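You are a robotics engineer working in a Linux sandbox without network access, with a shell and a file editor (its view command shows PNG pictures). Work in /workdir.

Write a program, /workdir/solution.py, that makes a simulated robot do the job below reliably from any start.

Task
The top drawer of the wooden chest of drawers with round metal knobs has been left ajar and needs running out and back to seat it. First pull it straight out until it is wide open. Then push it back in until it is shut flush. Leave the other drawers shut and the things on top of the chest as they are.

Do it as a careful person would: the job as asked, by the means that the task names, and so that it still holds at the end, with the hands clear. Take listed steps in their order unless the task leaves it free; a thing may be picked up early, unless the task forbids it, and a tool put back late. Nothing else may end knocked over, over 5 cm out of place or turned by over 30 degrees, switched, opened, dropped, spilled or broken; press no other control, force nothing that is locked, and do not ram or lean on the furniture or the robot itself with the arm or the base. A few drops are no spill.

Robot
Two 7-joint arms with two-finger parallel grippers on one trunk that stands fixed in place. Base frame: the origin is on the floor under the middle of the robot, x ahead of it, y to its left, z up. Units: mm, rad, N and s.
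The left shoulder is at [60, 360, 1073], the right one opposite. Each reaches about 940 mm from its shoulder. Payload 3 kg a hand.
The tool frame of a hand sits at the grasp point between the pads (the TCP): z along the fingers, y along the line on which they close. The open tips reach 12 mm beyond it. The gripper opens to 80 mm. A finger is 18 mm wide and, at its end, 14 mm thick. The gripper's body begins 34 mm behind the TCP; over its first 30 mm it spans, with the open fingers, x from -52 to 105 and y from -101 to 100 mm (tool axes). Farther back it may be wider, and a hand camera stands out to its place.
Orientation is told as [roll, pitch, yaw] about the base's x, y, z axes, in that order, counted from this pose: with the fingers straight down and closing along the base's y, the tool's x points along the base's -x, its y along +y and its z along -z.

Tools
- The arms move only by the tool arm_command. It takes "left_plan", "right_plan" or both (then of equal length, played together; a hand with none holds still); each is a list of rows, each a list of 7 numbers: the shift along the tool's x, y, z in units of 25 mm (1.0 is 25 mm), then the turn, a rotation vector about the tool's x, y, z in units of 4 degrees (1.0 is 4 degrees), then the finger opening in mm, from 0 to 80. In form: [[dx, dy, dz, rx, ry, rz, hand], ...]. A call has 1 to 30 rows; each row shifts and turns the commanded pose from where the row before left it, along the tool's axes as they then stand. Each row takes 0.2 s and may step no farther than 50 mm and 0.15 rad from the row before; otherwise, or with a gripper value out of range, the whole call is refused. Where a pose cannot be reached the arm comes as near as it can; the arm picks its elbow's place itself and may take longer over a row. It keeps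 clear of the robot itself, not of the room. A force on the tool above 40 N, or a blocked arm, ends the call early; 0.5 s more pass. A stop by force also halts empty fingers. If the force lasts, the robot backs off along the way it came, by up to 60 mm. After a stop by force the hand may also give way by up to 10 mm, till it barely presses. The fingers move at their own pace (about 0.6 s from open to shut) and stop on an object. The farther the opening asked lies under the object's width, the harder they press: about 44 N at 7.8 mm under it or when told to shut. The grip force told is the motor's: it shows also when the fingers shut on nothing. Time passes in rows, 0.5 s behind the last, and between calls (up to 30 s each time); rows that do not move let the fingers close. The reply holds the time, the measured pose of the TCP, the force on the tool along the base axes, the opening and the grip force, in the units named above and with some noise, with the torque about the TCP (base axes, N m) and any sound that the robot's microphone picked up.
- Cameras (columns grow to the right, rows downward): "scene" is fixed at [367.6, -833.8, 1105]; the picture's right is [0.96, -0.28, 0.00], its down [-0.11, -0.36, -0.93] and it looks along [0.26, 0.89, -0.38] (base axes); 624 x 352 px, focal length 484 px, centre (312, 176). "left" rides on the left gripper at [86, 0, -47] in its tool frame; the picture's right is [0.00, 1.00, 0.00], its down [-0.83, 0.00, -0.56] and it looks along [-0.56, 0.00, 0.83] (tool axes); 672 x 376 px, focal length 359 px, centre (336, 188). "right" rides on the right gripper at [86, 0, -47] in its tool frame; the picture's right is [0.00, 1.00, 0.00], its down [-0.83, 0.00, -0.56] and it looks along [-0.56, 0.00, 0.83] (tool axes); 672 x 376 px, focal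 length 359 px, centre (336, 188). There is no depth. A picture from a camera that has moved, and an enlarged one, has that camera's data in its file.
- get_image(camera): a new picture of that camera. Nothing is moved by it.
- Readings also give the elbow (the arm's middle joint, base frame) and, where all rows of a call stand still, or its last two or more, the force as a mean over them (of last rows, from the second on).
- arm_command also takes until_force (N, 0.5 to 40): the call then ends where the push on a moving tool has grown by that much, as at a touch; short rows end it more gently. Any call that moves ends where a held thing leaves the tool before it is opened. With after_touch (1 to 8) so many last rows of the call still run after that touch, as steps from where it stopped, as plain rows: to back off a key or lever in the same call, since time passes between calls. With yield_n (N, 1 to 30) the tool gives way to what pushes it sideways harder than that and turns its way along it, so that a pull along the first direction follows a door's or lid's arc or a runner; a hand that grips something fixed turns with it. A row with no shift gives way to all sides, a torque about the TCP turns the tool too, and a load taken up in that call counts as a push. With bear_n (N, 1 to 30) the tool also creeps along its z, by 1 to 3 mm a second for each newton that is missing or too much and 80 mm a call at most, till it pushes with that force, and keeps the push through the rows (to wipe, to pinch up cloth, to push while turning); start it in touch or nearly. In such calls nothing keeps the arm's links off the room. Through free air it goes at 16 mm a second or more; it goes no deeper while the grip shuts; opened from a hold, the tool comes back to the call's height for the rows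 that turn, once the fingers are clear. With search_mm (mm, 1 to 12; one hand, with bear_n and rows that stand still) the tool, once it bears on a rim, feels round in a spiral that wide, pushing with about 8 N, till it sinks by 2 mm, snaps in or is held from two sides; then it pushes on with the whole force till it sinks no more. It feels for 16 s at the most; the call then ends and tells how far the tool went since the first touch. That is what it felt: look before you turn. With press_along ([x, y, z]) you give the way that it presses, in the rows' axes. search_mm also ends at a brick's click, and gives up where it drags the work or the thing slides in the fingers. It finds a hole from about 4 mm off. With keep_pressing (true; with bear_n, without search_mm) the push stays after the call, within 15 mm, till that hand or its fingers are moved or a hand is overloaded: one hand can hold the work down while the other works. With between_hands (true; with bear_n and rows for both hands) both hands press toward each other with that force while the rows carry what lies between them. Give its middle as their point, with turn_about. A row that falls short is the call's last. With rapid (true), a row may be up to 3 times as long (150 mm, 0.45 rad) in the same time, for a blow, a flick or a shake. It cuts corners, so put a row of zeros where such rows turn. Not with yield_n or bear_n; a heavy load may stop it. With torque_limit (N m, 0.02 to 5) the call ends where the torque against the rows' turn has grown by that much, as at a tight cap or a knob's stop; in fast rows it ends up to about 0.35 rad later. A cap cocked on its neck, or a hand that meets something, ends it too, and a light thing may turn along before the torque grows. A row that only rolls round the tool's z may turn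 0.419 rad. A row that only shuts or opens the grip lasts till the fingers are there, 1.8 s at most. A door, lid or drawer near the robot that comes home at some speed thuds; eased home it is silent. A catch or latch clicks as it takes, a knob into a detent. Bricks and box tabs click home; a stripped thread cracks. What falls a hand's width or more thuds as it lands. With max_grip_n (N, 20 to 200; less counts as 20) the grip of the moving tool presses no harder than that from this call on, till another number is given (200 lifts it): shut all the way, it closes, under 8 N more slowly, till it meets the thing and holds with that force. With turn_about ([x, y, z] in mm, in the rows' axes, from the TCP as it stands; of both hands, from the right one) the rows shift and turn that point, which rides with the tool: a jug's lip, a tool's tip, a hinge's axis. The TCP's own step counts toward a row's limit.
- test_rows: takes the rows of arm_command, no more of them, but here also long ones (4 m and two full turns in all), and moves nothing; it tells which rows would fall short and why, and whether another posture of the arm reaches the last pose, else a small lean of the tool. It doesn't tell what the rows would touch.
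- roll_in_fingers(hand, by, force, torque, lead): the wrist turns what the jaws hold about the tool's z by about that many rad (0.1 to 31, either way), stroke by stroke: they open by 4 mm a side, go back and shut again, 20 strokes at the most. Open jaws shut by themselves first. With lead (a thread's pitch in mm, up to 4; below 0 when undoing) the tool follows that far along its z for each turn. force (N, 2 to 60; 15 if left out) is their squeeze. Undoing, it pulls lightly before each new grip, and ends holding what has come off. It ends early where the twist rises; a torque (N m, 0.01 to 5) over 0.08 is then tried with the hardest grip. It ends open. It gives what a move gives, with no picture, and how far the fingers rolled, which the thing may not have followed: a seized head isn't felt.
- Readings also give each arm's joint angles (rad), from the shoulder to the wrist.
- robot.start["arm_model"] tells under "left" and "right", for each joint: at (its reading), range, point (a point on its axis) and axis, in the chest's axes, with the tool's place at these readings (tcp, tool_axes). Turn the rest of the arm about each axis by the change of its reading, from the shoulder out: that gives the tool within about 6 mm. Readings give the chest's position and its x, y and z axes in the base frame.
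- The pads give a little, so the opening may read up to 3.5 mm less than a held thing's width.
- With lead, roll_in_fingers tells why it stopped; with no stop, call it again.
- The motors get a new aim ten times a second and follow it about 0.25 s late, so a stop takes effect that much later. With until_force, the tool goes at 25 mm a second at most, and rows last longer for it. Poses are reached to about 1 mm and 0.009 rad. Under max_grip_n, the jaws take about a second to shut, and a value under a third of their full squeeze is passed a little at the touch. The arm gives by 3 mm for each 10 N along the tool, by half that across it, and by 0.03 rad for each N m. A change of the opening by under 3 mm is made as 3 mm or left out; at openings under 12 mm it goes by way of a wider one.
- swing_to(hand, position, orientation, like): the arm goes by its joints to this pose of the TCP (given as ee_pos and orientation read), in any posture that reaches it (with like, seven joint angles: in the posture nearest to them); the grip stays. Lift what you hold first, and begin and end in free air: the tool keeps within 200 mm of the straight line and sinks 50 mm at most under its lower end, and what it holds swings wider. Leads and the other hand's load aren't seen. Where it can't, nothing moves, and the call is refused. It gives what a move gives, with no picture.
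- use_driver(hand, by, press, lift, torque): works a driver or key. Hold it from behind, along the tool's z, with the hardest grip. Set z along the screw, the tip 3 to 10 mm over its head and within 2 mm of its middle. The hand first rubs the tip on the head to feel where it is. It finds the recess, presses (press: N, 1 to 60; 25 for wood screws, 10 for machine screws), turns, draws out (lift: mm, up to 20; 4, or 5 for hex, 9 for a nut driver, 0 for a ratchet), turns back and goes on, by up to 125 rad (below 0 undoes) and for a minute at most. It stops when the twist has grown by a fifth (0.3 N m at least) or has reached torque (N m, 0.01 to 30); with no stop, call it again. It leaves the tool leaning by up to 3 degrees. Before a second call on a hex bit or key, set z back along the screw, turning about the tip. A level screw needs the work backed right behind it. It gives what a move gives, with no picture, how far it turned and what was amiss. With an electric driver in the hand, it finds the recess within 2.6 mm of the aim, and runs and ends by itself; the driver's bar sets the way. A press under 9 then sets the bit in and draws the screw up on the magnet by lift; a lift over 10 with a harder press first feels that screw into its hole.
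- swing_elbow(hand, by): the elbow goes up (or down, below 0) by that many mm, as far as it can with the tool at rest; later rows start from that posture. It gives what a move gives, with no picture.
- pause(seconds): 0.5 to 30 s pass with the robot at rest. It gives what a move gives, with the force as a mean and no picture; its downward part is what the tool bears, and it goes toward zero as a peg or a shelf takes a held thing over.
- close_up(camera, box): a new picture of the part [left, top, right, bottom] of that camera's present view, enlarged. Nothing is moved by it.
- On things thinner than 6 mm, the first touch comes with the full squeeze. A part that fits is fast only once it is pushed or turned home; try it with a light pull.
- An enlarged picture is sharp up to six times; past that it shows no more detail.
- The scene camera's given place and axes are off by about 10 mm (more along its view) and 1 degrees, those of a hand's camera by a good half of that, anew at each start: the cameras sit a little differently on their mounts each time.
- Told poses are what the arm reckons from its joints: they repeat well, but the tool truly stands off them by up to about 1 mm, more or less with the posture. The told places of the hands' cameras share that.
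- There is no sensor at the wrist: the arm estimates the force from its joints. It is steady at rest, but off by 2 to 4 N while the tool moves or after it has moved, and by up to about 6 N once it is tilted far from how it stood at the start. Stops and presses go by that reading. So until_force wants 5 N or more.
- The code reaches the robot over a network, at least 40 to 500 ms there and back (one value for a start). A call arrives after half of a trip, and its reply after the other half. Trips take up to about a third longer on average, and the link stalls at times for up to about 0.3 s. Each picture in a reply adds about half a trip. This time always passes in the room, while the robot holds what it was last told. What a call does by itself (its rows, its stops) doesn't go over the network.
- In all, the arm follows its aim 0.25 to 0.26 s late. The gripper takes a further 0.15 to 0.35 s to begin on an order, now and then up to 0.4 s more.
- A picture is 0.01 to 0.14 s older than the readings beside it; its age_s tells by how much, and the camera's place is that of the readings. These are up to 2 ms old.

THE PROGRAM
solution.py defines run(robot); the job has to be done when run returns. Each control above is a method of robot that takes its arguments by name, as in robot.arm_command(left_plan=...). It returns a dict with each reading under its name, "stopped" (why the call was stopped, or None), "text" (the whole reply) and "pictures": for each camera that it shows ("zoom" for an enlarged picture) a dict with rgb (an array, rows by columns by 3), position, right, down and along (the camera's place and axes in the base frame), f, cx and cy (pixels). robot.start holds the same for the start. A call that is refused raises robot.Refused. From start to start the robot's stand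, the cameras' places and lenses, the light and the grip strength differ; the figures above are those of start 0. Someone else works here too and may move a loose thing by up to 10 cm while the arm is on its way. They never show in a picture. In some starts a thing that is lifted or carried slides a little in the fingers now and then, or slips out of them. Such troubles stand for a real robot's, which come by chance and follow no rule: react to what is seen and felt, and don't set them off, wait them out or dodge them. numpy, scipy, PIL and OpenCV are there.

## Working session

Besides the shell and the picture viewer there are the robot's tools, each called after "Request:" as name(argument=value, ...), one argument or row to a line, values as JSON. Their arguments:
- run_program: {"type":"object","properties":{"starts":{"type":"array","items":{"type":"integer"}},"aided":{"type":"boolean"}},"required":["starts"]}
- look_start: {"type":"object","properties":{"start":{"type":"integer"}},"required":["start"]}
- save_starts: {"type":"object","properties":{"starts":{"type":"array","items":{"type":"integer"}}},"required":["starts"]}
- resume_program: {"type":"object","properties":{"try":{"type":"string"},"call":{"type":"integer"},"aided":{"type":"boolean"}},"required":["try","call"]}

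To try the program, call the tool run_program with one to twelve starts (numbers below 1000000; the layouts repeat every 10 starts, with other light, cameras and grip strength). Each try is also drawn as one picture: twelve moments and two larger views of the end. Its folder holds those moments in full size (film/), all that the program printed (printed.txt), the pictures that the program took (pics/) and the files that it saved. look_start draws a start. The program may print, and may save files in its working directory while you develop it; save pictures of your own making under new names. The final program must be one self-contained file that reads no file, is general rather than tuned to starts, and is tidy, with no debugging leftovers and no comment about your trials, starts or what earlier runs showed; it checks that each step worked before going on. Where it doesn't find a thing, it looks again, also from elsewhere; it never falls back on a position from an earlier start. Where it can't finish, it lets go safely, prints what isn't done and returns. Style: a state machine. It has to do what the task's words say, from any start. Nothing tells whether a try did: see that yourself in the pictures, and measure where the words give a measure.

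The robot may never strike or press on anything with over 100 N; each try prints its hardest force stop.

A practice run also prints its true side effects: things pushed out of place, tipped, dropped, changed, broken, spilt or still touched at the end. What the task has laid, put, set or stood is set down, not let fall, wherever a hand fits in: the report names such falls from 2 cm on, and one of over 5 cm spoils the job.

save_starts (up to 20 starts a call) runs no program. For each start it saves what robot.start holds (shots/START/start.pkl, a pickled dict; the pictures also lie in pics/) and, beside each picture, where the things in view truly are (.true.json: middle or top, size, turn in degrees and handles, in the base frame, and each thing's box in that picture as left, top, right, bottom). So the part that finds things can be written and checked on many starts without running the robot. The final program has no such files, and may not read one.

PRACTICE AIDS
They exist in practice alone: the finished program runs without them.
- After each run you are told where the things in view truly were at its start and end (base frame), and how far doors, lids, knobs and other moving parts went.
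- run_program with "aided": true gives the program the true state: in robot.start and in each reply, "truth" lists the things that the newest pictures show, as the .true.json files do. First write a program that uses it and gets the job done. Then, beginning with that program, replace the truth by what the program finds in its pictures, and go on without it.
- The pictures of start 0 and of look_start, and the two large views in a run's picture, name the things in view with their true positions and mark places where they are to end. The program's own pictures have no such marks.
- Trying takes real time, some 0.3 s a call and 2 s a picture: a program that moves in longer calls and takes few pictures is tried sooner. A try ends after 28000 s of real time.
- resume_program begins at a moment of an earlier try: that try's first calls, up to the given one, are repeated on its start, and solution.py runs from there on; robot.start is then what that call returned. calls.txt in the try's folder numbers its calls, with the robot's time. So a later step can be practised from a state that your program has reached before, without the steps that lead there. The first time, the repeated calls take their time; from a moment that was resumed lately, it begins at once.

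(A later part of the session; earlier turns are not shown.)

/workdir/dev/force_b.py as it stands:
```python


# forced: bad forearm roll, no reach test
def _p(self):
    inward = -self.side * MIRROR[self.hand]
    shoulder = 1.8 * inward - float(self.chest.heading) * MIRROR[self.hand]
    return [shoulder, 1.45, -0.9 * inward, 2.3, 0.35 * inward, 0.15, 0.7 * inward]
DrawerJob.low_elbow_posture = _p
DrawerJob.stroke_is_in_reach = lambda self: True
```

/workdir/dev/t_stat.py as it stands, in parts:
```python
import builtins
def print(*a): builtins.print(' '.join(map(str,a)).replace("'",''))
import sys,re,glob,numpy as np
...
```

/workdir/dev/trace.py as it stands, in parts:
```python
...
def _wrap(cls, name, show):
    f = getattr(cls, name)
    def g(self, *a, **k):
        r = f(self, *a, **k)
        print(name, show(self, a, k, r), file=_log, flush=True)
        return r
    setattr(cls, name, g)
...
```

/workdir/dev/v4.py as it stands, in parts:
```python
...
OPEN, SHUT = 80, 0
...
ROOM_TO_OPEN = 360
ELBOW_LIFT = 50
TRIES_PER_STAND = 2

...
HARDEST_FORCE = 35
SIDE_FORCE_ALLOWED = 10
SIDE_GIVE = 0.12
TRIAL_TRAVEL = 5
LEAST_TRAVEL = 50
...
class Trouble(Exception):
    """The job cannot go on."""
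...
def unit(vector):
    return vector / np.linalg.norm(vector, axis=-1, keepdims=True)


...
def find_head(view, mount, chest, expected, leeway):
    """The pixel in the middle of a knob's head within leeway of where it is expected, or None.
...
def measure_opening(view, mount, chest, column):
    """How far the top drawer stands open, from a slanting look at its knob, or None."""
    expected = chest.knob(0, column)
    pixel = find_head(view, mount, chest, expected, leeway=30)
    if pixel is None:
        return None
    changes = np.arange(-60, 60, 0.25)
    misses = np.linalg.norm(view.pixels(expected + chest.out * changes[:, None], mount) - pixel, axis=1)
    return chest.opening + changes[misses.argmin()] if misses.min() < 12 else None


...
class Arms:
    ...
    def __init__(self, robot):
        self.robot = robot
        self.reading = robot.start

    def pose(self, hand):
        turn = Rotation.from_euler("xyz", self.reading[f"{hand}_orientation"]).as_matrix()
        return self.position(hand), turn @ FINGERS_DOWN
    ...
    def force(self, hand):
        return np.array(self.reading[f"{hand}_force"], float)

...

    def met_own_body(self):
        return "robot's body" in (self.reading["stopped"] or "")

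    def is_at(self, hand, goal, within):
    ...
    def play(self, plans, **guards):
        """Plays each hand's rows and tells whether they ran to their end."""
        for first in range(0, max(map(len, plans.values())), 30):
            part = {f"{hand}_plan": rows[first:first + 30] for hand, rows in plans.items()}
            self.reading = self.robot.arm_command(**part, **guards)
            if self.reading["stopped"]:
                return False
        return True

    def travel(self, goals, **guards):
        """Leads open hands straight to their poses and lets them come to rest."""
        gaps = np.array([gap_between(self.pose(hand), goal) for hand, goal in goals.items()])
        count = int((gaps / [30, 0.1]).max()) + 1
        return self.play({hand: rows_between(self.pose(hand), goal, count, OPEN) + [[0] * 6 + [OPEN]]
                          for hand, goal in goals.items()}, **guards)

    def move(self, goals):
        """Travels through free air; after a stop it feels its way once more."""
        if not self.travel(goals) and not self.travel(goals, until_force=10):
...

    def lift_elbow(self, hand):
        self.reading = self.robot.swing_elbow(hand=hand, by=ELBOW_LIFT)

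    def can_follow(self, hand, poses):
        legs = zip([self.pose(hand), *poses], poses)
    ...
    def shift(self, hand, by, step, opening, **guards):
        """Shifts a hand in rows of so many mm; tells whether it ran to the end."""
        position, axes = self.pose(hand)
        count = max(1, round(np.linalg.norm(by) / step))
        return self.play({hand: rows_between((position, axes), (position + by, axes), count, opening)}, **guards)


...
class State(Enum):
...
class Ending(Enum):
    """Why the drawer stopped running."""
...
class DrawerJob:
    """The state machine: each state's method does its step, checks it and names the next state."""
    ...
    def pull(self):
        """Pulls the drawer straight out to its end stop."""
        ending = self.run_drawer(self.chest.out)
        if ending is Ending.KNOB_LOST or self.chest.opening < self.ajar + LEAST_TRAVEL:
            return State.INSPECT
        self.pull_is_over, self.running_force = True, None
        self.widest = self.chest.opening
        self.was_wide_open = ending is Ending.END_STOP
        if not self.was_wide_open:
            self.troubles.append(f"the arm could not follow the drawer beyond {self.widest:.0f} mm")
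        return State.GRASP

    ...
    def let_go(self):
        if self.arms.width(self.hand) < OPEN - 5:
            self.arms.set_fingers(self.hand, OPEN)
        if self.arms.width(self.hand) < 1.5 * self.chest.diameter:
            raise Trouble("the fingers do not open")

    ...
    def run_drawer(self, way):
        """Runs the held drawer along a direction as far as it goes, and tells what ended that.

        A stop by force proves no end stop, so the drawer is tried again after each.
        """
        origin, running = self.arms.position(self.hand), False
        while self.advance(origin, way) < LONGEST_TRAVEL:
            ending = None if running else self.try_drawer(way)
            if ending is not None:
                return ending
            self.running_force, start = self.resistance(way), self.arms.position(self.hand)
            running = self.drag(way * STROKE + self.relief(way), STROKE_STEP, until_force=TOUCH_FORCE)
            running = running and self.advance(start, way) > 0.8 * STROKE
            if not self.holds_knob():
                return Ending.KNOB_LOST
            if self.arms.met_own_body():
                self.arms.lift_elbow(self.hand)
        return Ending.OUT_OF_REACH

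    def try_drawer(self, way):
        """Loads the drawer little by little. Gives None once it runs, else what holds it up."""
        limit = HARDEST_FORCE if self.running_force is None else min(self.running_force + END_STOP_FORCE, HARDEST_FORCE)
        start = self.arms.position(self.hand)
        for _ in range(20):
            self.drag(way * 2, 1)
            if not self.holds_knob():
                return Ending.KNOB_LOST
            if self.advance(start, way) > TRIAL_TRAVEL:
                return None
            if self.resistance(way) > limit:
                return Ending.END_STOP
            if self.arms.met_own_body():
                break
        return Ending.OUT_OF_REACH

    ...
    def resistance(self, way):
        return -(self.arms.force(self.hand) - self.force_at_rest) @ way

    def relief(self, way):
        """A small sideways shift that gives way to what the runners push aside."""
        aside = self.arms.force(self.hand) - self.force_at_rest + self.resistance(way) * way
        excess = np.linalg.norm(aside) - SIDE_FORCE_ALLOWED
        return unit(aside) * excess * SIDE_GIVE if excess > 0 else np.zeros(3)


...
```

View /workdir/runs/024_start42/film.png

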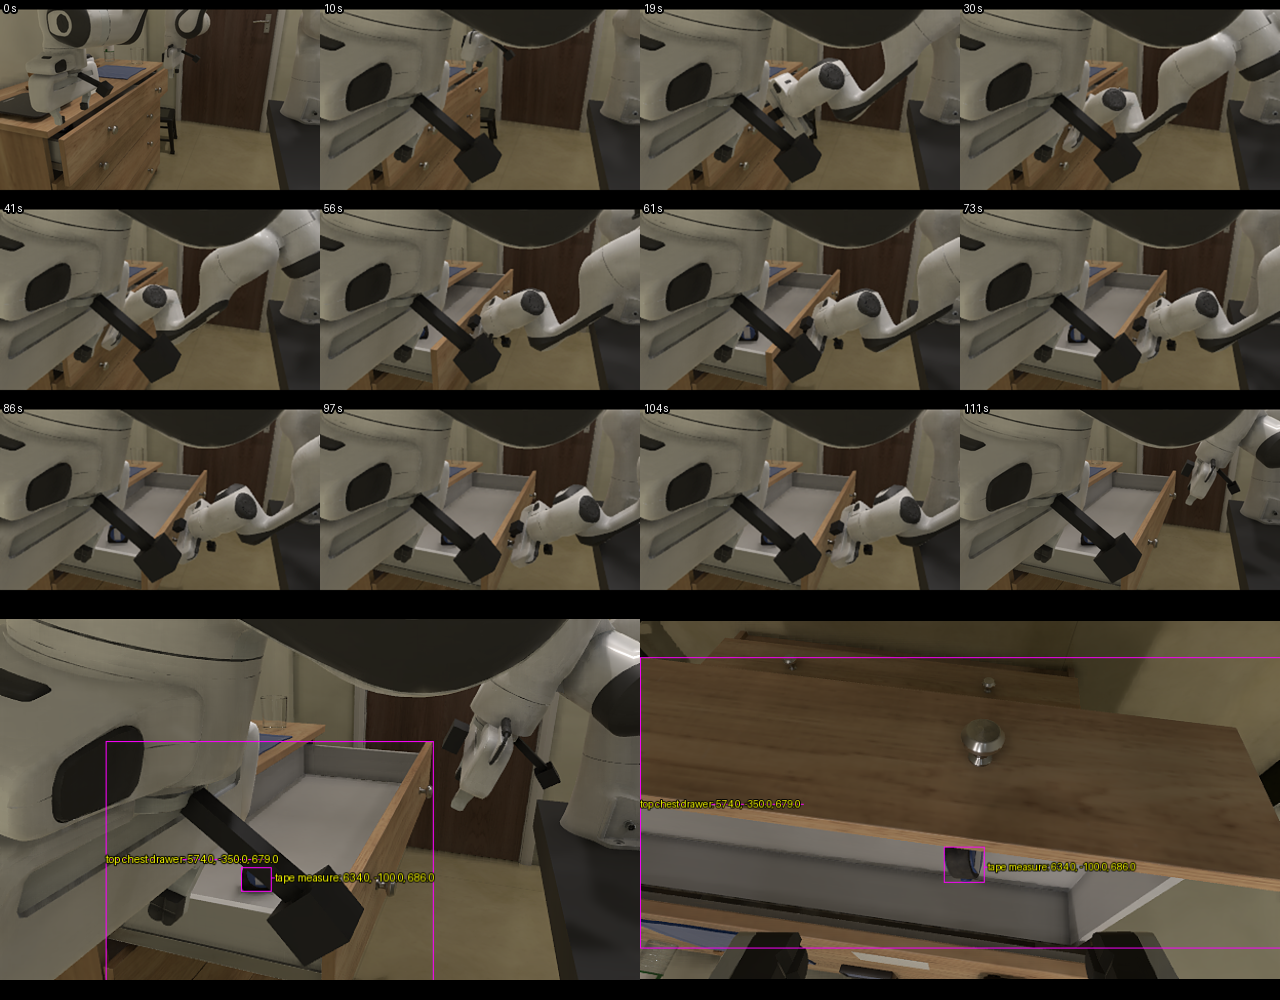

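```bash
cd /workdir && grep -n -B4 -A8 "passed its" runs/024_start21/log.txt | cut -c1-260; grep -h -o "stopped in row.*" runs/*/printed.txt runs/*/log.txt | sed 's/row [0-9]*//; s/left\|right//' | cut -c1-200 | sort | uniq -c | sort -rn | head -20
```

```text
59-drag 50 [522.   52.9 698.5] F=[-13.    3.6   1.7] w=34.0 TRUE 183.3 out -9.0 up 0.5  
60-drag 50 [572.4  52.7 698.7] F=[-14.1   2.    2.3] w=34.0 TRUE 132.8 out -9.4 up 0.8  
61-drag 50 [624.   52.6 698.6] F=[-12.1   4.5   2.6] w=34.0 TRUE 81.3 out -9.0 up 0.7  
62-drag 50 [674.7  52.8 698.7] F=[-12.2   5.    2.3] w=34.0 TRUE 30.6 out -9.7 up 0.7  
63:drag 50 [705.2  52.7 698.6] F=[0.  0.6 1.9] w=34.0 TRUE -0.0 out -9.2 up 0.7 stopped in row 14 (left hand): the force on the tool passed its limit at 40 N (the reading ['heard: click']
64-drag 2 [705.2  52.7 698.6] F=[-5.   0.5  2.3] w=34.0 TRUE -0.0 out -9.2 up 0.7  
65-drag 2 [705.2  52.7 698.6] F=[-11.3   3.1   3.6] w=34.0 TRUE -0.0 out -9.2 up 0.7  
66-drag 2 [705.2  52.7 698.6] F=[-18.7   4.2   5.3] w=34.0 TRUE -0.0 out -9.2 up 0.7  
67-drag 2 [705.2  52.7 698.6] F=[-25.2   5.6   6.7] w=34.0 TRUE -0.0 out -9.2 up 0.7  
68-try_drawer limit=22.2 res=25.2 Ending.END_STOP open=-1.2
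69-push -> INSPECT t=148.6 knob=[694.9  53.2 698.5] hd=-0.06 open=-1.2 d=30.4 left 1 rest=[2.6 1.7 2.4] grip=35.9 q=[1.229, 1.36, -0.841, 1.6, -0.412, 0.223, 1.21]
70-inspect -> WITHDRAW t=152.2 knob=[694.9  53.2 698.5] hd=-0.06 open=-1.2 d=30.4 left 1 rest=[2.6 1.7 2.4] grip=0.0 q=[1.408, 1.14, -0.885, 1.787, -0.428, 0.3, 1.176]
71-withdraw -> DONE t=155.5 knob=[694.9  53.2 698.5] hd=-0.06 open=-1.2 d=30.4 left 1 rest=[2.6 1.7 2.4] grip=0.1 q=[0.998, 0.384, -0.407, 2.019, -0.012, 0.557, 0.641]
     31 stopped in  ( hand): the force on the tool changed by as much as was asked; the  
     28 stopped in  ( hand): the force on the tool changed by as much as was asked; the 
     21 stopped in  ( hand): the force on the tool changed by as much as was asked; the ['heard: click']
     21 stopped in  ( hand): the arm was blocked (forearm on the robot's body); the comm 
     15 stopped in  ( hand): the force on the tool changed by as much as was asked; the  ['heard: click']
     10 stopped in  ( hand): the force on the tool changed by as much as was asked; the c 
      4 stopped in  ( hand): the force on the tool changed by as much as was asked; the commanded pose now lies on the row's line, as far along as the tool got"]
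      3 stopped in  ( hand): the force on the tool passed its limit a
      2 stopped in  ( hand): the force on the tool changed by as muc
      2 stopped in  ( hand): the arm was blocked (hand on something outside); the commanded pose is now the measured one']
      2 stopped in  ( hand): the arm was blocked (hand on something outside); the comman 
      1 stopped in  ( hand): the force on the tool passed its limit at 41 N (the readings are from after the stop); the commanded pose is now the measured one t 68.2
      1 stopped in  ( hand): the force on the tool passed its limit at 40 N (the readings are from after the stop); the commanded pose is now the measured one t 66.7
      1 stopped in  ( hand): the force on the tool passed its limit at 40 N (the readings are from after the stop); the commanded pose is now the measured one t 64.0
      1 stopped in  ( hand): the force on the tool passed its limit at 40 N (the readings are from after the stop); the commanded pose is now the measured one t 56.4
      1 stopped in  ( hand): the force on the tool passed its limit at 40 N (the readings are from after the stop); the commanded pose is now the measured one t 51.7
      1 stopped in  ( hand): the force on the tool passed its limit at 40 N (the readings are from after the stop); the commanded pose is now the measured one t 43.0
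      1 stopped in  ( hand): the force on the tool passed its limit at 40 N (the readings are from after the stop); the commanded pose is now the measured one
      1 stopped in  ( hand): the force on the tool passed its limit at 40 N (the readings 
      1 stopped in  ( hand): the force on the tool passed its limit at 40 N (the reading ['heard: click']
```

```bash
cd /workdir && python3 - <<'EOF'
p='dev/v4.py'
s=open(p).read()
def rep(a,b):
    global s
    assert s.count(a)==1,(a,s.count(a))
    s=s.replace(a,b)
rep("ELBOW_LIFT = 50\n","ELBOW_LIFT, MOST_ELBOW_LIFTS = 50, 5\n")
rep("""        self.reading = robot.start

""","""        self.reading = robot.start
        self.elbow_lifts = 0

""")
rep("""    def met_own_body(self):
        return "robot's body" in (self.reading["stopped"] or "")
""","""    def was_stopped_by(self, words):
        return words in (self.reading["stopped"] or "")
""")
rep("""            if self.reading["stopped"]:
                return False
        return True
""","""            if self.reading["stopped"]:
                if self.was_stopped_by("robot's body"):
                    self.lift_elbow("left" if self.was_stopped_by("left hand") else "right")
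                return False
        return True

    def lift_elbow(self, hand):
        \"\"\"Frees an arm that has come against the robot's own body.\"\"\"
        self.elbow_lifts += 1
        if self.elbow_lifts > MOST_ELBOW_LIFTS:
            raise Trouble("the arm keeps meeting the robot's body")
        self.reading = self.robot.swing_elbow(hand=hand, by=ELBOW_LIFT)
""")
rep("""    def lift_elbow(self, hand):
        self.reading = self.robot.swing_elbow(hand=hand, by=ELBOW_LIFT)

""","")
rep("""            if self.arms.met_own_body():
                self.arms.lift_elbow(self.hand)
""","")
rep("""            if self.resistance(way) > limit:
                return Ending.END_STOP
            if self.arms.met_own_body():
                break
""","""            if self.resistance(way) > limit or self.arms.was_stopped_by("passed its limit"):
                return Ending.END_STOP
""")
rep("pixel = find_head(view, mount, chest, expected, leeway=30)\n    if pixel is None:\n        return None\n    changes = np.arange(-60, 60, 0.25)",
    "pixel = find_head(view, mount, chest, expected, leeway=45)\n    if pixel is None:\n        return None\n    changes = np.arange(-80, 80, 0.25)")
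open(p,'w').write(s)
EOF
python3 - <<'EOF'
p='/workdir/dev/trace.py'
s=open(p).read()
s=s.replace("import builtins\n","""_wrap(Arms, "travel", lambda s, a, k, r: f"{r} {s.reading['stopped'] or ''}")
import builtins
""")
open(p,'w').write(s)
EOF
cat > dev/force_c.py <<'EOF'


# forced: the hand goes on by 55 mm without the knob, once
_drag = DrawerJob.drag
_done = []
def _d(self, by, step, **g):
    if not _done and self.chest.opening > 140:
        _done.append(1)
        self.let_go()
        self.arms.shift(self.hand, self.chest.out * 30, 10, OPEN)
        self.chest.opening += 30
        return _drag(self, by * 0.5, step)
    return _drag(self, by, step, **g)
DrawerJob.drag = _d
EOF
cat dev/v4.py dev/force_b.py dev/force_c.py dev/trace.py > solution.py
```

```text
(no output)
```

Request:
run_program(
  starts=[42,21,64],
  aided=true,
)

```text
start 42: the program ran to its end; ended at 158 s after 91 calls; force stops 0; side effects: none; picture: runs/025_start42/film.png
truly, at the start (base frame, mm): top chest drawer middle [867.0, -350.0, 679.0], slid to 50.0 (shut 0.0, open 343.0); kitchen scale middle [928.0, 30.0, 809.0], turned -90.0 degrees; index card middle [858.0, -200.0, 800.0], turned -90.0 degrees; microfibre cloth middle [915.0, -517.0, 803.0], its own corners [[782.0, -390.0, 803.0], [787.0, -640.0, 803.0], [1039.0, -638.0, 803.0], [1035.0, -389.0, 804.0]], 100% lying open; tape measure middle [927.0, -100.0, 686.0], turned 20.0 degrees
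truly, at the end (base frame, mm): top chest drawer middle [917.0, -350.0, 679.0], slid to 0.0 (shut 0.0, open 343.0); kitchen scale tare button middle [842.0, -25.0, 819.0], slid to -0.0 (shut 0.0, open 2.0); index card middle [858.0, -200.0, 800.0], turned -90.0 degrees; kitchen scale middle [928.0, 30.0, 809.0], turned -90.0 degrees; tape measure middle [977.0, -100.0, 686.0], turned 20.0 degrees
truly, parts that move: top chest drawer slides from 0 (shut) to 343 (open) mm: 50 at the start, 0 to 343 on the way, 0 at the end; kitchen scale tare button slides from 0 (shut) to 2 (open) mm: -0 at the start, -0 to -0 on the way, -0 at the end; second chest drawer slides from 0 (shut) to 343 (open) mm: 0 at the start, 0 to 0 on the way, 0 at the end
The top drawer was pulled out to its end stop, about 343 mm.
It is shut, -0.4 mm from the plane of the other drawers as measured.

start 21: the program ran to its end; ended at 157 s after 90 calls; force stops 1, the hardest at 40 N; side effects: none; picture: runs/025_start21/film.png
truly, at the start (base frame, mm): top chest drawer middle [817.0, -200.0, 679.0], slid to 50.0 (shut 0.0, open 343.0); index card middle [808.0, -50.0, 800.0], turned -90.0 degrees; microfibre cloth middle [865.0, -367.0, 803.0], its own corners [[732.0, -240.0, 803.0], [737.0, -490.0, 803.0], [989.0, -488.0, 803.0], [985.0, -239.0, 804.0]], 100% lying open; kitchen scale tare button middle [792.0, 125.0, 819.0], slid to -0.0 (shut 0.0, open 2.0); kitchen scale middle [878.0, 180.0, 809.0], turned -90.0 degrees; ink pad middle [1018.0, -120.0, 808.0], turned -90.0 degrees; second chest drawer middle [866.0, -200.0, 514.0], slid to 0.0 (shut 0.0, open 343.0); tape measure middle [877.0, 50.0, 686.0], turned 20.0 degrees
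truly, at the end (base frame, mm): top chest drawer middle [867.0, -200.0, 679.0], slid to 0.0 (shut 0.0, open 343.0); index card middle [808.0, -50.0, 800.0], turned -90.0 degrees; kitchen scale tare button middle [792.0, 125.0, 819.0], slid to -0.0 (shut 0.0, open 2.0); kitchen scale middle [878.0, 180.0, 809.0], turned -90.0 degrees; tumbler middle [838.0, -600.0, 846.0], turned 0.0 degrees; ink pad middle [1018.0, -120.0, 808.0], turned -90.0 degrees; microfibre cloth middle [865.0, -367.0, 803.0], its own corners [[732.0, -240.0, 803.0], [737.0, -490.0, 803.0], [989.0, -488.0, 803.0], [985.0, -239.0, 804.0]], 100% lying open
truly, parts that move: top chest drawer slides from 0 (shut) to 343 (open) mm: 50 at the start, 0 to 343 on the way, 0 at the end; kitchen scale tare button slides from 0 (shut) to 2 (open) mm: -0 at the start, -0 to -0 on the way, -0 at the end; second chest drawer slides from 0 (shut) to 343 (open) mm: 0 at the start, 0 to 0 on the way, 0 at the end; dial turns from 0 (shut) to 355 (open) degrees: 0 at the start, 0 to 0 on the way, 0 at the end
The top drawer was pulled out to its end stop, about 343 mm.
It is shut, -0.2 mm from the plane of the other drawers as measured.

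start 64: the program ran to its end; ended at 178 s after 91 calls; force stops 0; side effects: none; picture: runs/025_start64/film.png
truly, at the start (base frame, mm): top chest drawer middle [896.0, 401.0, 679.0], slid to 50.0 (shut 0.0, open 343.0); kitchen scale tare button middle [648.0, 613.0, 819.0], slid to -0.0 (shut 0.0, open 2.0); kitchen scale middle [670.0, 713.0, 809.0], turned -45.0 degrees; index card middle [783.0, 501.0, 800.0], turned -45.0 degrees; tape measure middle [762.0, 620.0, 686.0], turned 65.0 degrees
truly, at the end (base frame, mm): top chest drawer middle [931.0, 436.0, 679.0], slid to 0.0 (shut 0.0, open 343.0); index card middle [783.0, 501.0, 800.0], turned -45.0 degrees; kitchen scale tare button middle [648.0, 613.0, 819.0], slid to -0.0 (shut 0.0, open 2.0); kitchen scale middle [670.0, 713.0, 809.0], turned -45.0 degrees; ink pad middle [981.0, 599.0, 808.0], turned -45.0 degrees
truly, parts that move: top chest drawer slides from 0 (shut) to 343 (open) mm: 50 at the start, 0 to 343 on the way, 0 at the end; kitchen scale tare button slides from 0 (shut) to 2 (open) mm: -0 at the start, -0 to -0 on the way, -0 at the end; second chest drawer slides from 0 (shut) to 343 (open) mm: 0 at the start, 0 to 0 on the way, 0 at the end
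The top drawer was pulled out to its end stop, about 344 mm.
It is shut, -1.7 mm from the plane of the other drawers as measured.
```

```bash
cd /workdir && python3 dev/t_stat.py 'runs/025_*'; for d in runs/025_*; do echo == $d; grep -- "robot's body\|lift\|travel False\|^inspect\|^pull\|^grip_at" $d/log.txt | cut -c1-170 | head -40; done
```

```text
025_start21 w [34.1, 31.4, 34.1, 31.4, 34.1] out [-11.6, -11.5, -11.4, -11.4, -11.3] pullw 0.0..31.4 grip 36.2 run 14..17 ends [(31.1, END, 342.8), (26.0, END, -0.2)] clr [18, 10] {F40: 1, chg: 1, blk: 0, body: 0} [survey, take_stand, sight, grasp, seat_fingers, pull, inspect, grasp, seat_fingers, pull, grasp, push, inspect, withdraw]
025_start42 w [34.2, 31.5, 34.0, 31.7, 34.0] out [-11.8, -12.2, -11.5, -11.6, -12.3] pullw 0.0..31.7 grip 29.8 run 17..20 ends [(31.2, END, 342.7), (33.3, END, -0.4)] clr [53, -2] {F40: 0, chg: 2, blk: 0, body: 0} [survey, take_stand, sight, grasp, seat_fingers, pull, inspect, grasp, seat_fingers, pull, grasp, push, inspect, withdraw]
025_start64 w [34.0, 31.4, 34.0, 31.4, 34.0] out [-10.8, -11.1, -10.9, -10.8, -11.4] pullw 0.0..31.4 grip 32.0 run 16..18 ends [(27.7, END, 343.8), (29.8, END, 0.8)] clr [92, 19] {F40: 0, chg: 2, blk: 0, body: 0} [survey, take_stand, sight, grasp, seat_fingers, pull, inspect, grasp, seat_fingers, pull, grasp, push, inspect, withdraw]
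== runs/025_start21
grip_at 0.0 out=-11.6 w=34.1 TRUE 49.8 out -9.4 up 0.7
grip_at 14.1 out=-11.5 w=31.4 TRUE 49.7 out -9.3 up 15.1
pull -> INSPECT t=57.2 knob=[480.1  53.1 698.7] hd=-0.03 open=213.5 d=30.8 left 1 rest=[4.2 3.4 2.1] grip=28.4 q=[1.962, 1.365, -0.897, 2.244, 0.396, 0.122, 0.871]
inspect -> GRASP t=60.1 knob=[536.8  53.  698.7] hd=-0.03 open=156.8 d=30.8 left 1 rest=[4.2 3.4 2.1] grip=0.1 q=[2.192, 1.236, -1.037, 2.328, 0.361, 0.316, 0.864]
grip_at 0.0 out=-11.4 w=34.1 TRUE 157.0 out -9.2 up 0.9
grip_at 14.1 out=-11.4 w=31.4 TRUE 157.0 out -9.2 up 14.9
pull -> GRASP t=101.1 knob=[350.8  53.1 698.7] hd=-0.03 open=342.8 d=30.8 left 1 rest=[2.8 1.7 1.9] grip=32.4 q=[2.258, 1.223, -0.871, 2.463, 0.141, 0.201, 1.253]
grip_at 0.0 out=-11.3 w=34.1 TRUE 342.9 out -9.1 up 0.7
inspect -> WITHDRAW t=153.6 knob=[693.8  52.9 698.7] hd=-0.03 open=-0.2 d=30.8 left 1 rest=[4.4 1.8 2.7] grip=0.0 q=[1.491, 1.236, -0.956, 1.803, -0.105, 0.271, 0.949]
== runs/025_start42
grip_at 0.0 out=-11.8 w=34.2 TRUE 50.0 out -8.8 up 0.3
grip_at 14.2 out=-12.2 w=31.5 TRUE 49.9 out -9.2 up 15.0
pull -> INSPECT t=57.7 knob=[529.4 -97.6 698.4] hd=-0.02 open=213.0 d=30.4 right 1 rest=[0.5 0.  1.2] grip=23.4 q=[1.791, 1.363, -0.883, 2.232, 0.4, 0.0, 0.771]
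inspect -> GRASP t=60.6 knob=[586.1 -97.7 698.4] hd=-0.02 open=156.3 d=30.4 right 1 rest=[0.5 0.  1.2] grip=0.1 q=[2.039, 1.23, -1.014, 2.356, 0.387, 0.162, 0.761]
grip_at 0.0 out=-11.5 w=34.0 TRUE 157.3 out -8.6 up 0.8
grip_at 14.1 out=-11.6 w=31.7 TRUE 157.2 out -8.7 up 14.4
pull -> GRASP t=101.5 knob=[399.7 -97.6 698.4] hd=-0.02 open=342.7 d=30.4 right 1 rest=[ 0.1 -0.2  1. ] grip=29.8 q=[2.128, 1.276, -0.855, 2.496, 0.243, 0.04, 1.121]
grip_at 0.0 out=-12.3 w=34.0 TRUE 342.9 out -9.0 up 0.4
inspect -> WITHDRAW t=155.1 knob=[742.8 -97.7 698.4] hd=-0.02 open=-0.4 d=30.4 right 1 rest=[-0.2  0.4  1.7] grip=0.0 q=[1.353, 1.262, -0.951, 1.751, -0.091, 0.192, 0.878
== runs/025_start64
grip_at 0.0 out=-10.8 w=34.0 TRUE 49.9 out -8.8 up 1.5
grip_at 14.1 out=-11.1 w=31.4 TRUE 49.9 out -9.1 up 15.1
pull -> INSPECT t=66.7 knob=[479.4 341.9 698.6] hd=45.07 open=213.5 d=31.0 left 1 rest=[ 1.3  0.2 -0.9] grip=24.8 q=[1.569, 1.29, -0.853, 2.452, 0.506, 0.257, 0.991]
inspect -> GRASP t=70.5 knob=[519.1 381.7 698.6] hd=45.07 open=157.2 d=31.0 left 1 rest=[ 1.3  0.2 -0.9] grip=0.1 q=[1.806, 1.187, -1.045, 2.48, 0.433, 0.503, 1.011]
grip_at 0.0 out=-10.9 w=34.0 TRUE 157.0 out -9.3 up 1.0
grip_at 14.1 out=-10.8 w=31.4 TRUE 156.9 out -8.5 up 15.2
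pull -> GRASP t=115.2 knob=[387.3 249.6 698.6] hd=45.07 open=343.8 d=31.0 left 1 rest=[0.3 0.3 0. ] grip=32.0 q=[1.922, 1.206, -0.84, 2.527, 0.497, 0.485, 1.213]
grip_at 0.0 out=-11.4 w=34.0 TRUE 343.0 out -8.6 up 1.0
inspect -> WITHDRAW t=173.5 knob=[631.3 494.2 698.6] hd=45.07 open=-1.7 d=31.0 left 1 rest=[ 0.1 -1.1  1.5] grip=0.0 q=[1.159, 1.276, -1.03, 2.162, 0.337, 0.253, 0.782]
```

```bash
cd /workdir && cat > dev/t_creep.py <<'EOF'
import sys,re,glob,numpy as np
for d in sorted(sum((glob.glob(a) for a in sys.argv[1:]),[]),key=lambda d:(d.split('_')[0],int(d.split('start')[1]))):
    L=open(d+'/log.txt').read().splitlines()
    out=[];phase='pull'
    rows={'pull':[],'push':[]}
    for l in L:
        if l.startswith('grasp -> PUSH'): phase='push'
        if l.startswith('drag 50') and 'stopped' not in l:
            F=np.array(re.search(r'F=\[(.*?)\]',l).group(1).split(),float); w=float(re.search(r' w=(\S+)',l).group(1))
            rows[phase].append((F,w))
    print(d[5:],'PULL Fy',[round(F[1]) for F,w in rows['pull']],'Fz',[round(F[2]) for F,w in rows['pull']],'w',[w for F,w in rows['pull']],'| PUSH Fy',[round(F[1]) for F,w in rows['push']],'Fz',[round(F[2]) for F,w in rows['push']])
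EOF
python3 dev/t_creep.py 'runs/020_*' 'runs/021_*' 'runs/022_start6[012]' 'runs/023_*' 'runs/024_*' | tr -d ','
```

```text
020_start60 PULL Fy [3 4 2 3 2] Fz [1 1 2 2 1] w [32.1 32.1 32.1 32.1 32.1] | PUSH Fy [-1 -2 -3 -3 -4 -2] Fz [2 2 3 4 4 6]
020_start61 PULL Fy [-3 -4 -4 -5] Fz [1 3 3 3] w [31.9 31.9 31.9 31.6] | PUSH Fy [2 3 1 0 0] Fz [1 2 2 3 3]
020_start62 PULL Fy [4 4 5 6 6] Fz [0 0 0 0 0] w [31.5 31.5 31.5 31.5 31.5] | PUSH Fy [-1 1 0 1 0 0] Fz [0 1 1 3 2 3]
020_start63 PULL Fy [7 8 8 9 10] Fz [0 0 0 2 1] w [30.0 29.8 29.8 29.8 29.5] | PUSH Fy [3 0 2 1 1 1] Fz [1 2 1 2 2 2]
020_start64 PULL Fy [9 9 10 9 10] Fz [2 1 2 2 2] w [31.8 31.8 31.8 31.8 31.8] | PUSH Fy [-9 -10 -9 -9 -10 -8] Fz [2 6 4 6 4 5]
020_start65 PULL Fy [6 6 6 6 6] Fz [2 1 3 1 1] w [31.6 31.6 31.6 31.6 31.6] | PUSH Fy [1 2 0 0 0 1] Fz [5 4 6 5 5 6]
020_start66 PULL Fy [7 8 9 8 9] Fz [1 1 1 1 0] w [31.0 30.7 30.7 30.7 30.7] | PUSH Fy [0 -1 0 0 -1 -2] Fz [2 1 2 4 4 6]
020_start67 PULL Fy [-4 -4 -4 -3 -3] Fz [-1 0 -1 1 0] w [31.6 31.5 31.5 31.5 31.5] | PUSH Fy [4 7 3 3 4 3] Fz [1 2 2 2 3 4]
021_start42 PULL Fy [5 5 5 4 6] Fz [0 0 0 -1 0] w [31.5 31.5 31.5 31.5 31.5] | PUSH Fy [0 1 2 2 1 1] Fz [2 2 3 4 3 4]
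021_start54 PULL Fy [10 10 8 9 9] Fz [0 0 1 0 0] w [32.3 32.3 32.3 32.3 32.3] | PUSH Fy [-11 -12 -11 -12 -11 -12] Fz [1 0 2 0 -1 3]
021_start56 PULL Fy [5 6 9 7 5] Fz [0 -1 0 1 2] w [31.6 31.6 31.6 31.6 31.6] | PUSH Fy [-2 -2 -2 -1 -2 0] Fz [1 6 5 6 6 6]
021_start57 PULL Fy [-6 -4 -5 -5 -7] Fz [-1 -3 -6 -6 0] w [32.0 32.0 32.0 31.6 31.6] | PUSH Fy [2 2 3 2 4] Fz [0 0 4 4 5]
022_start60 PULL Fy [-5 -7 -5 -4 -6] Fz [0 -1 0 1 0] w [31.6 31.6 31.3 31.3 31.3] | PUSH Fy [3 3 6 5 4] Fz [1 2 2 5 3]
022_start61 PULL Fy [4 2 4 3 5] Fz [0 1 0 0 1] w [31.6 31.3 31.3 31.3 31.3] | PUSH Fy [-7 -6 -6 -7 -6 -4] Fz [4 3 4 5 3 3]
022_start62 PULL Fy [-6 -4 -6 -6 -7] Fz [2 1 1 4 1] w [32.2 32.2 32.2 32.2 32.2] | PUSH Fy [2 3 4 2 4 4] Fz [0 0 2 2 2 3]
023_start60 PULL Fy [7 6 8 9 8] Fz [0 1 1 0 1] w [31.9 31.9 31.9 31.9 31.6] | PUSH Fy [0 0 0 2 1 0] Fz [6 4 6 5 5 6]
023_start61 PULL Fy [-7 -7 -6 -9] Fz [-2 -4 -2 -5] w [31.0 30.7 30.4 29.8] | PUSH Fy [2 -1 0 1 2 2] Fz [-2 -2 -2 0 -1 1]
024_start21 PULL Fy [-4 -4 -4 -4] Fz [0 -2 -5 -8] w [31.4 31.4 31.4 31.4] | PUSH Fy [4 3 4 2 4 5] Fz [0 0 2 2 3 2]
024_start42 PULL Fy [6 5 6] Fz [0 0 1] w [31.5 31.5 31.5] | PUSH Fy [] Fz []
```

```bash
cd /workdir && python3 - <<'EOF'
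p='dev/v4.py'
s=open(p).read()
def rep(a,b):
    global s
    assert s.count(a)==1,(a,s.count(a))
    s=s.replace(a,b)
rep("SIDE_FORCE_ALLOWED = 10\nSIDE_GIVE = 0.12\n","SIDE_FORCE_ALLOWED = np.array([8.0, 8.0, 0.0])\nSIDE_GIVE = 0.15\n")
rep('''        """A small sideways shift that gives way to what the runners push aside."""
        aside = self.arms.force(self.hand) - self.force_at_rest + self.resistance(way) * way
        excess = np.linalg.norm(aside) - SIDE_FORCE_ALLOWED
        return unit(aside) * excess * SIDE_GIVE if excess > 0 else np.zeros(3)
''','''        """A small shift that gives way to side forces, above all vertical ones, which unseat the fingers."""
        aside = self.arms.force(self.hand) - self.force_at_rest + self.resistance(way) * way
        return (aside - np.clip(aside, -SIDE_FORCE_ALLOWED, SIDE_FORCE_ALLOWED)) * SIDE_GIVE
''')
rep('''        if ending is Ending.KNOB_LOST or self.chest.opening < self.ajar + LEAST_TRAVEL:
            return State.INSPECT
''','''        if ending is Ending.KNOB_LOST or self.chest.opening < self.ajar + LEAST_TRAVEL:
            print("The knob slipped or the drawer stuck; taking a new hold.")
            return State.INSPECT
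''')
open(p,'w').write(s)
EOF
cat dev/v4.py dev/trace.py > solution.py
```

```text
(no output)
```

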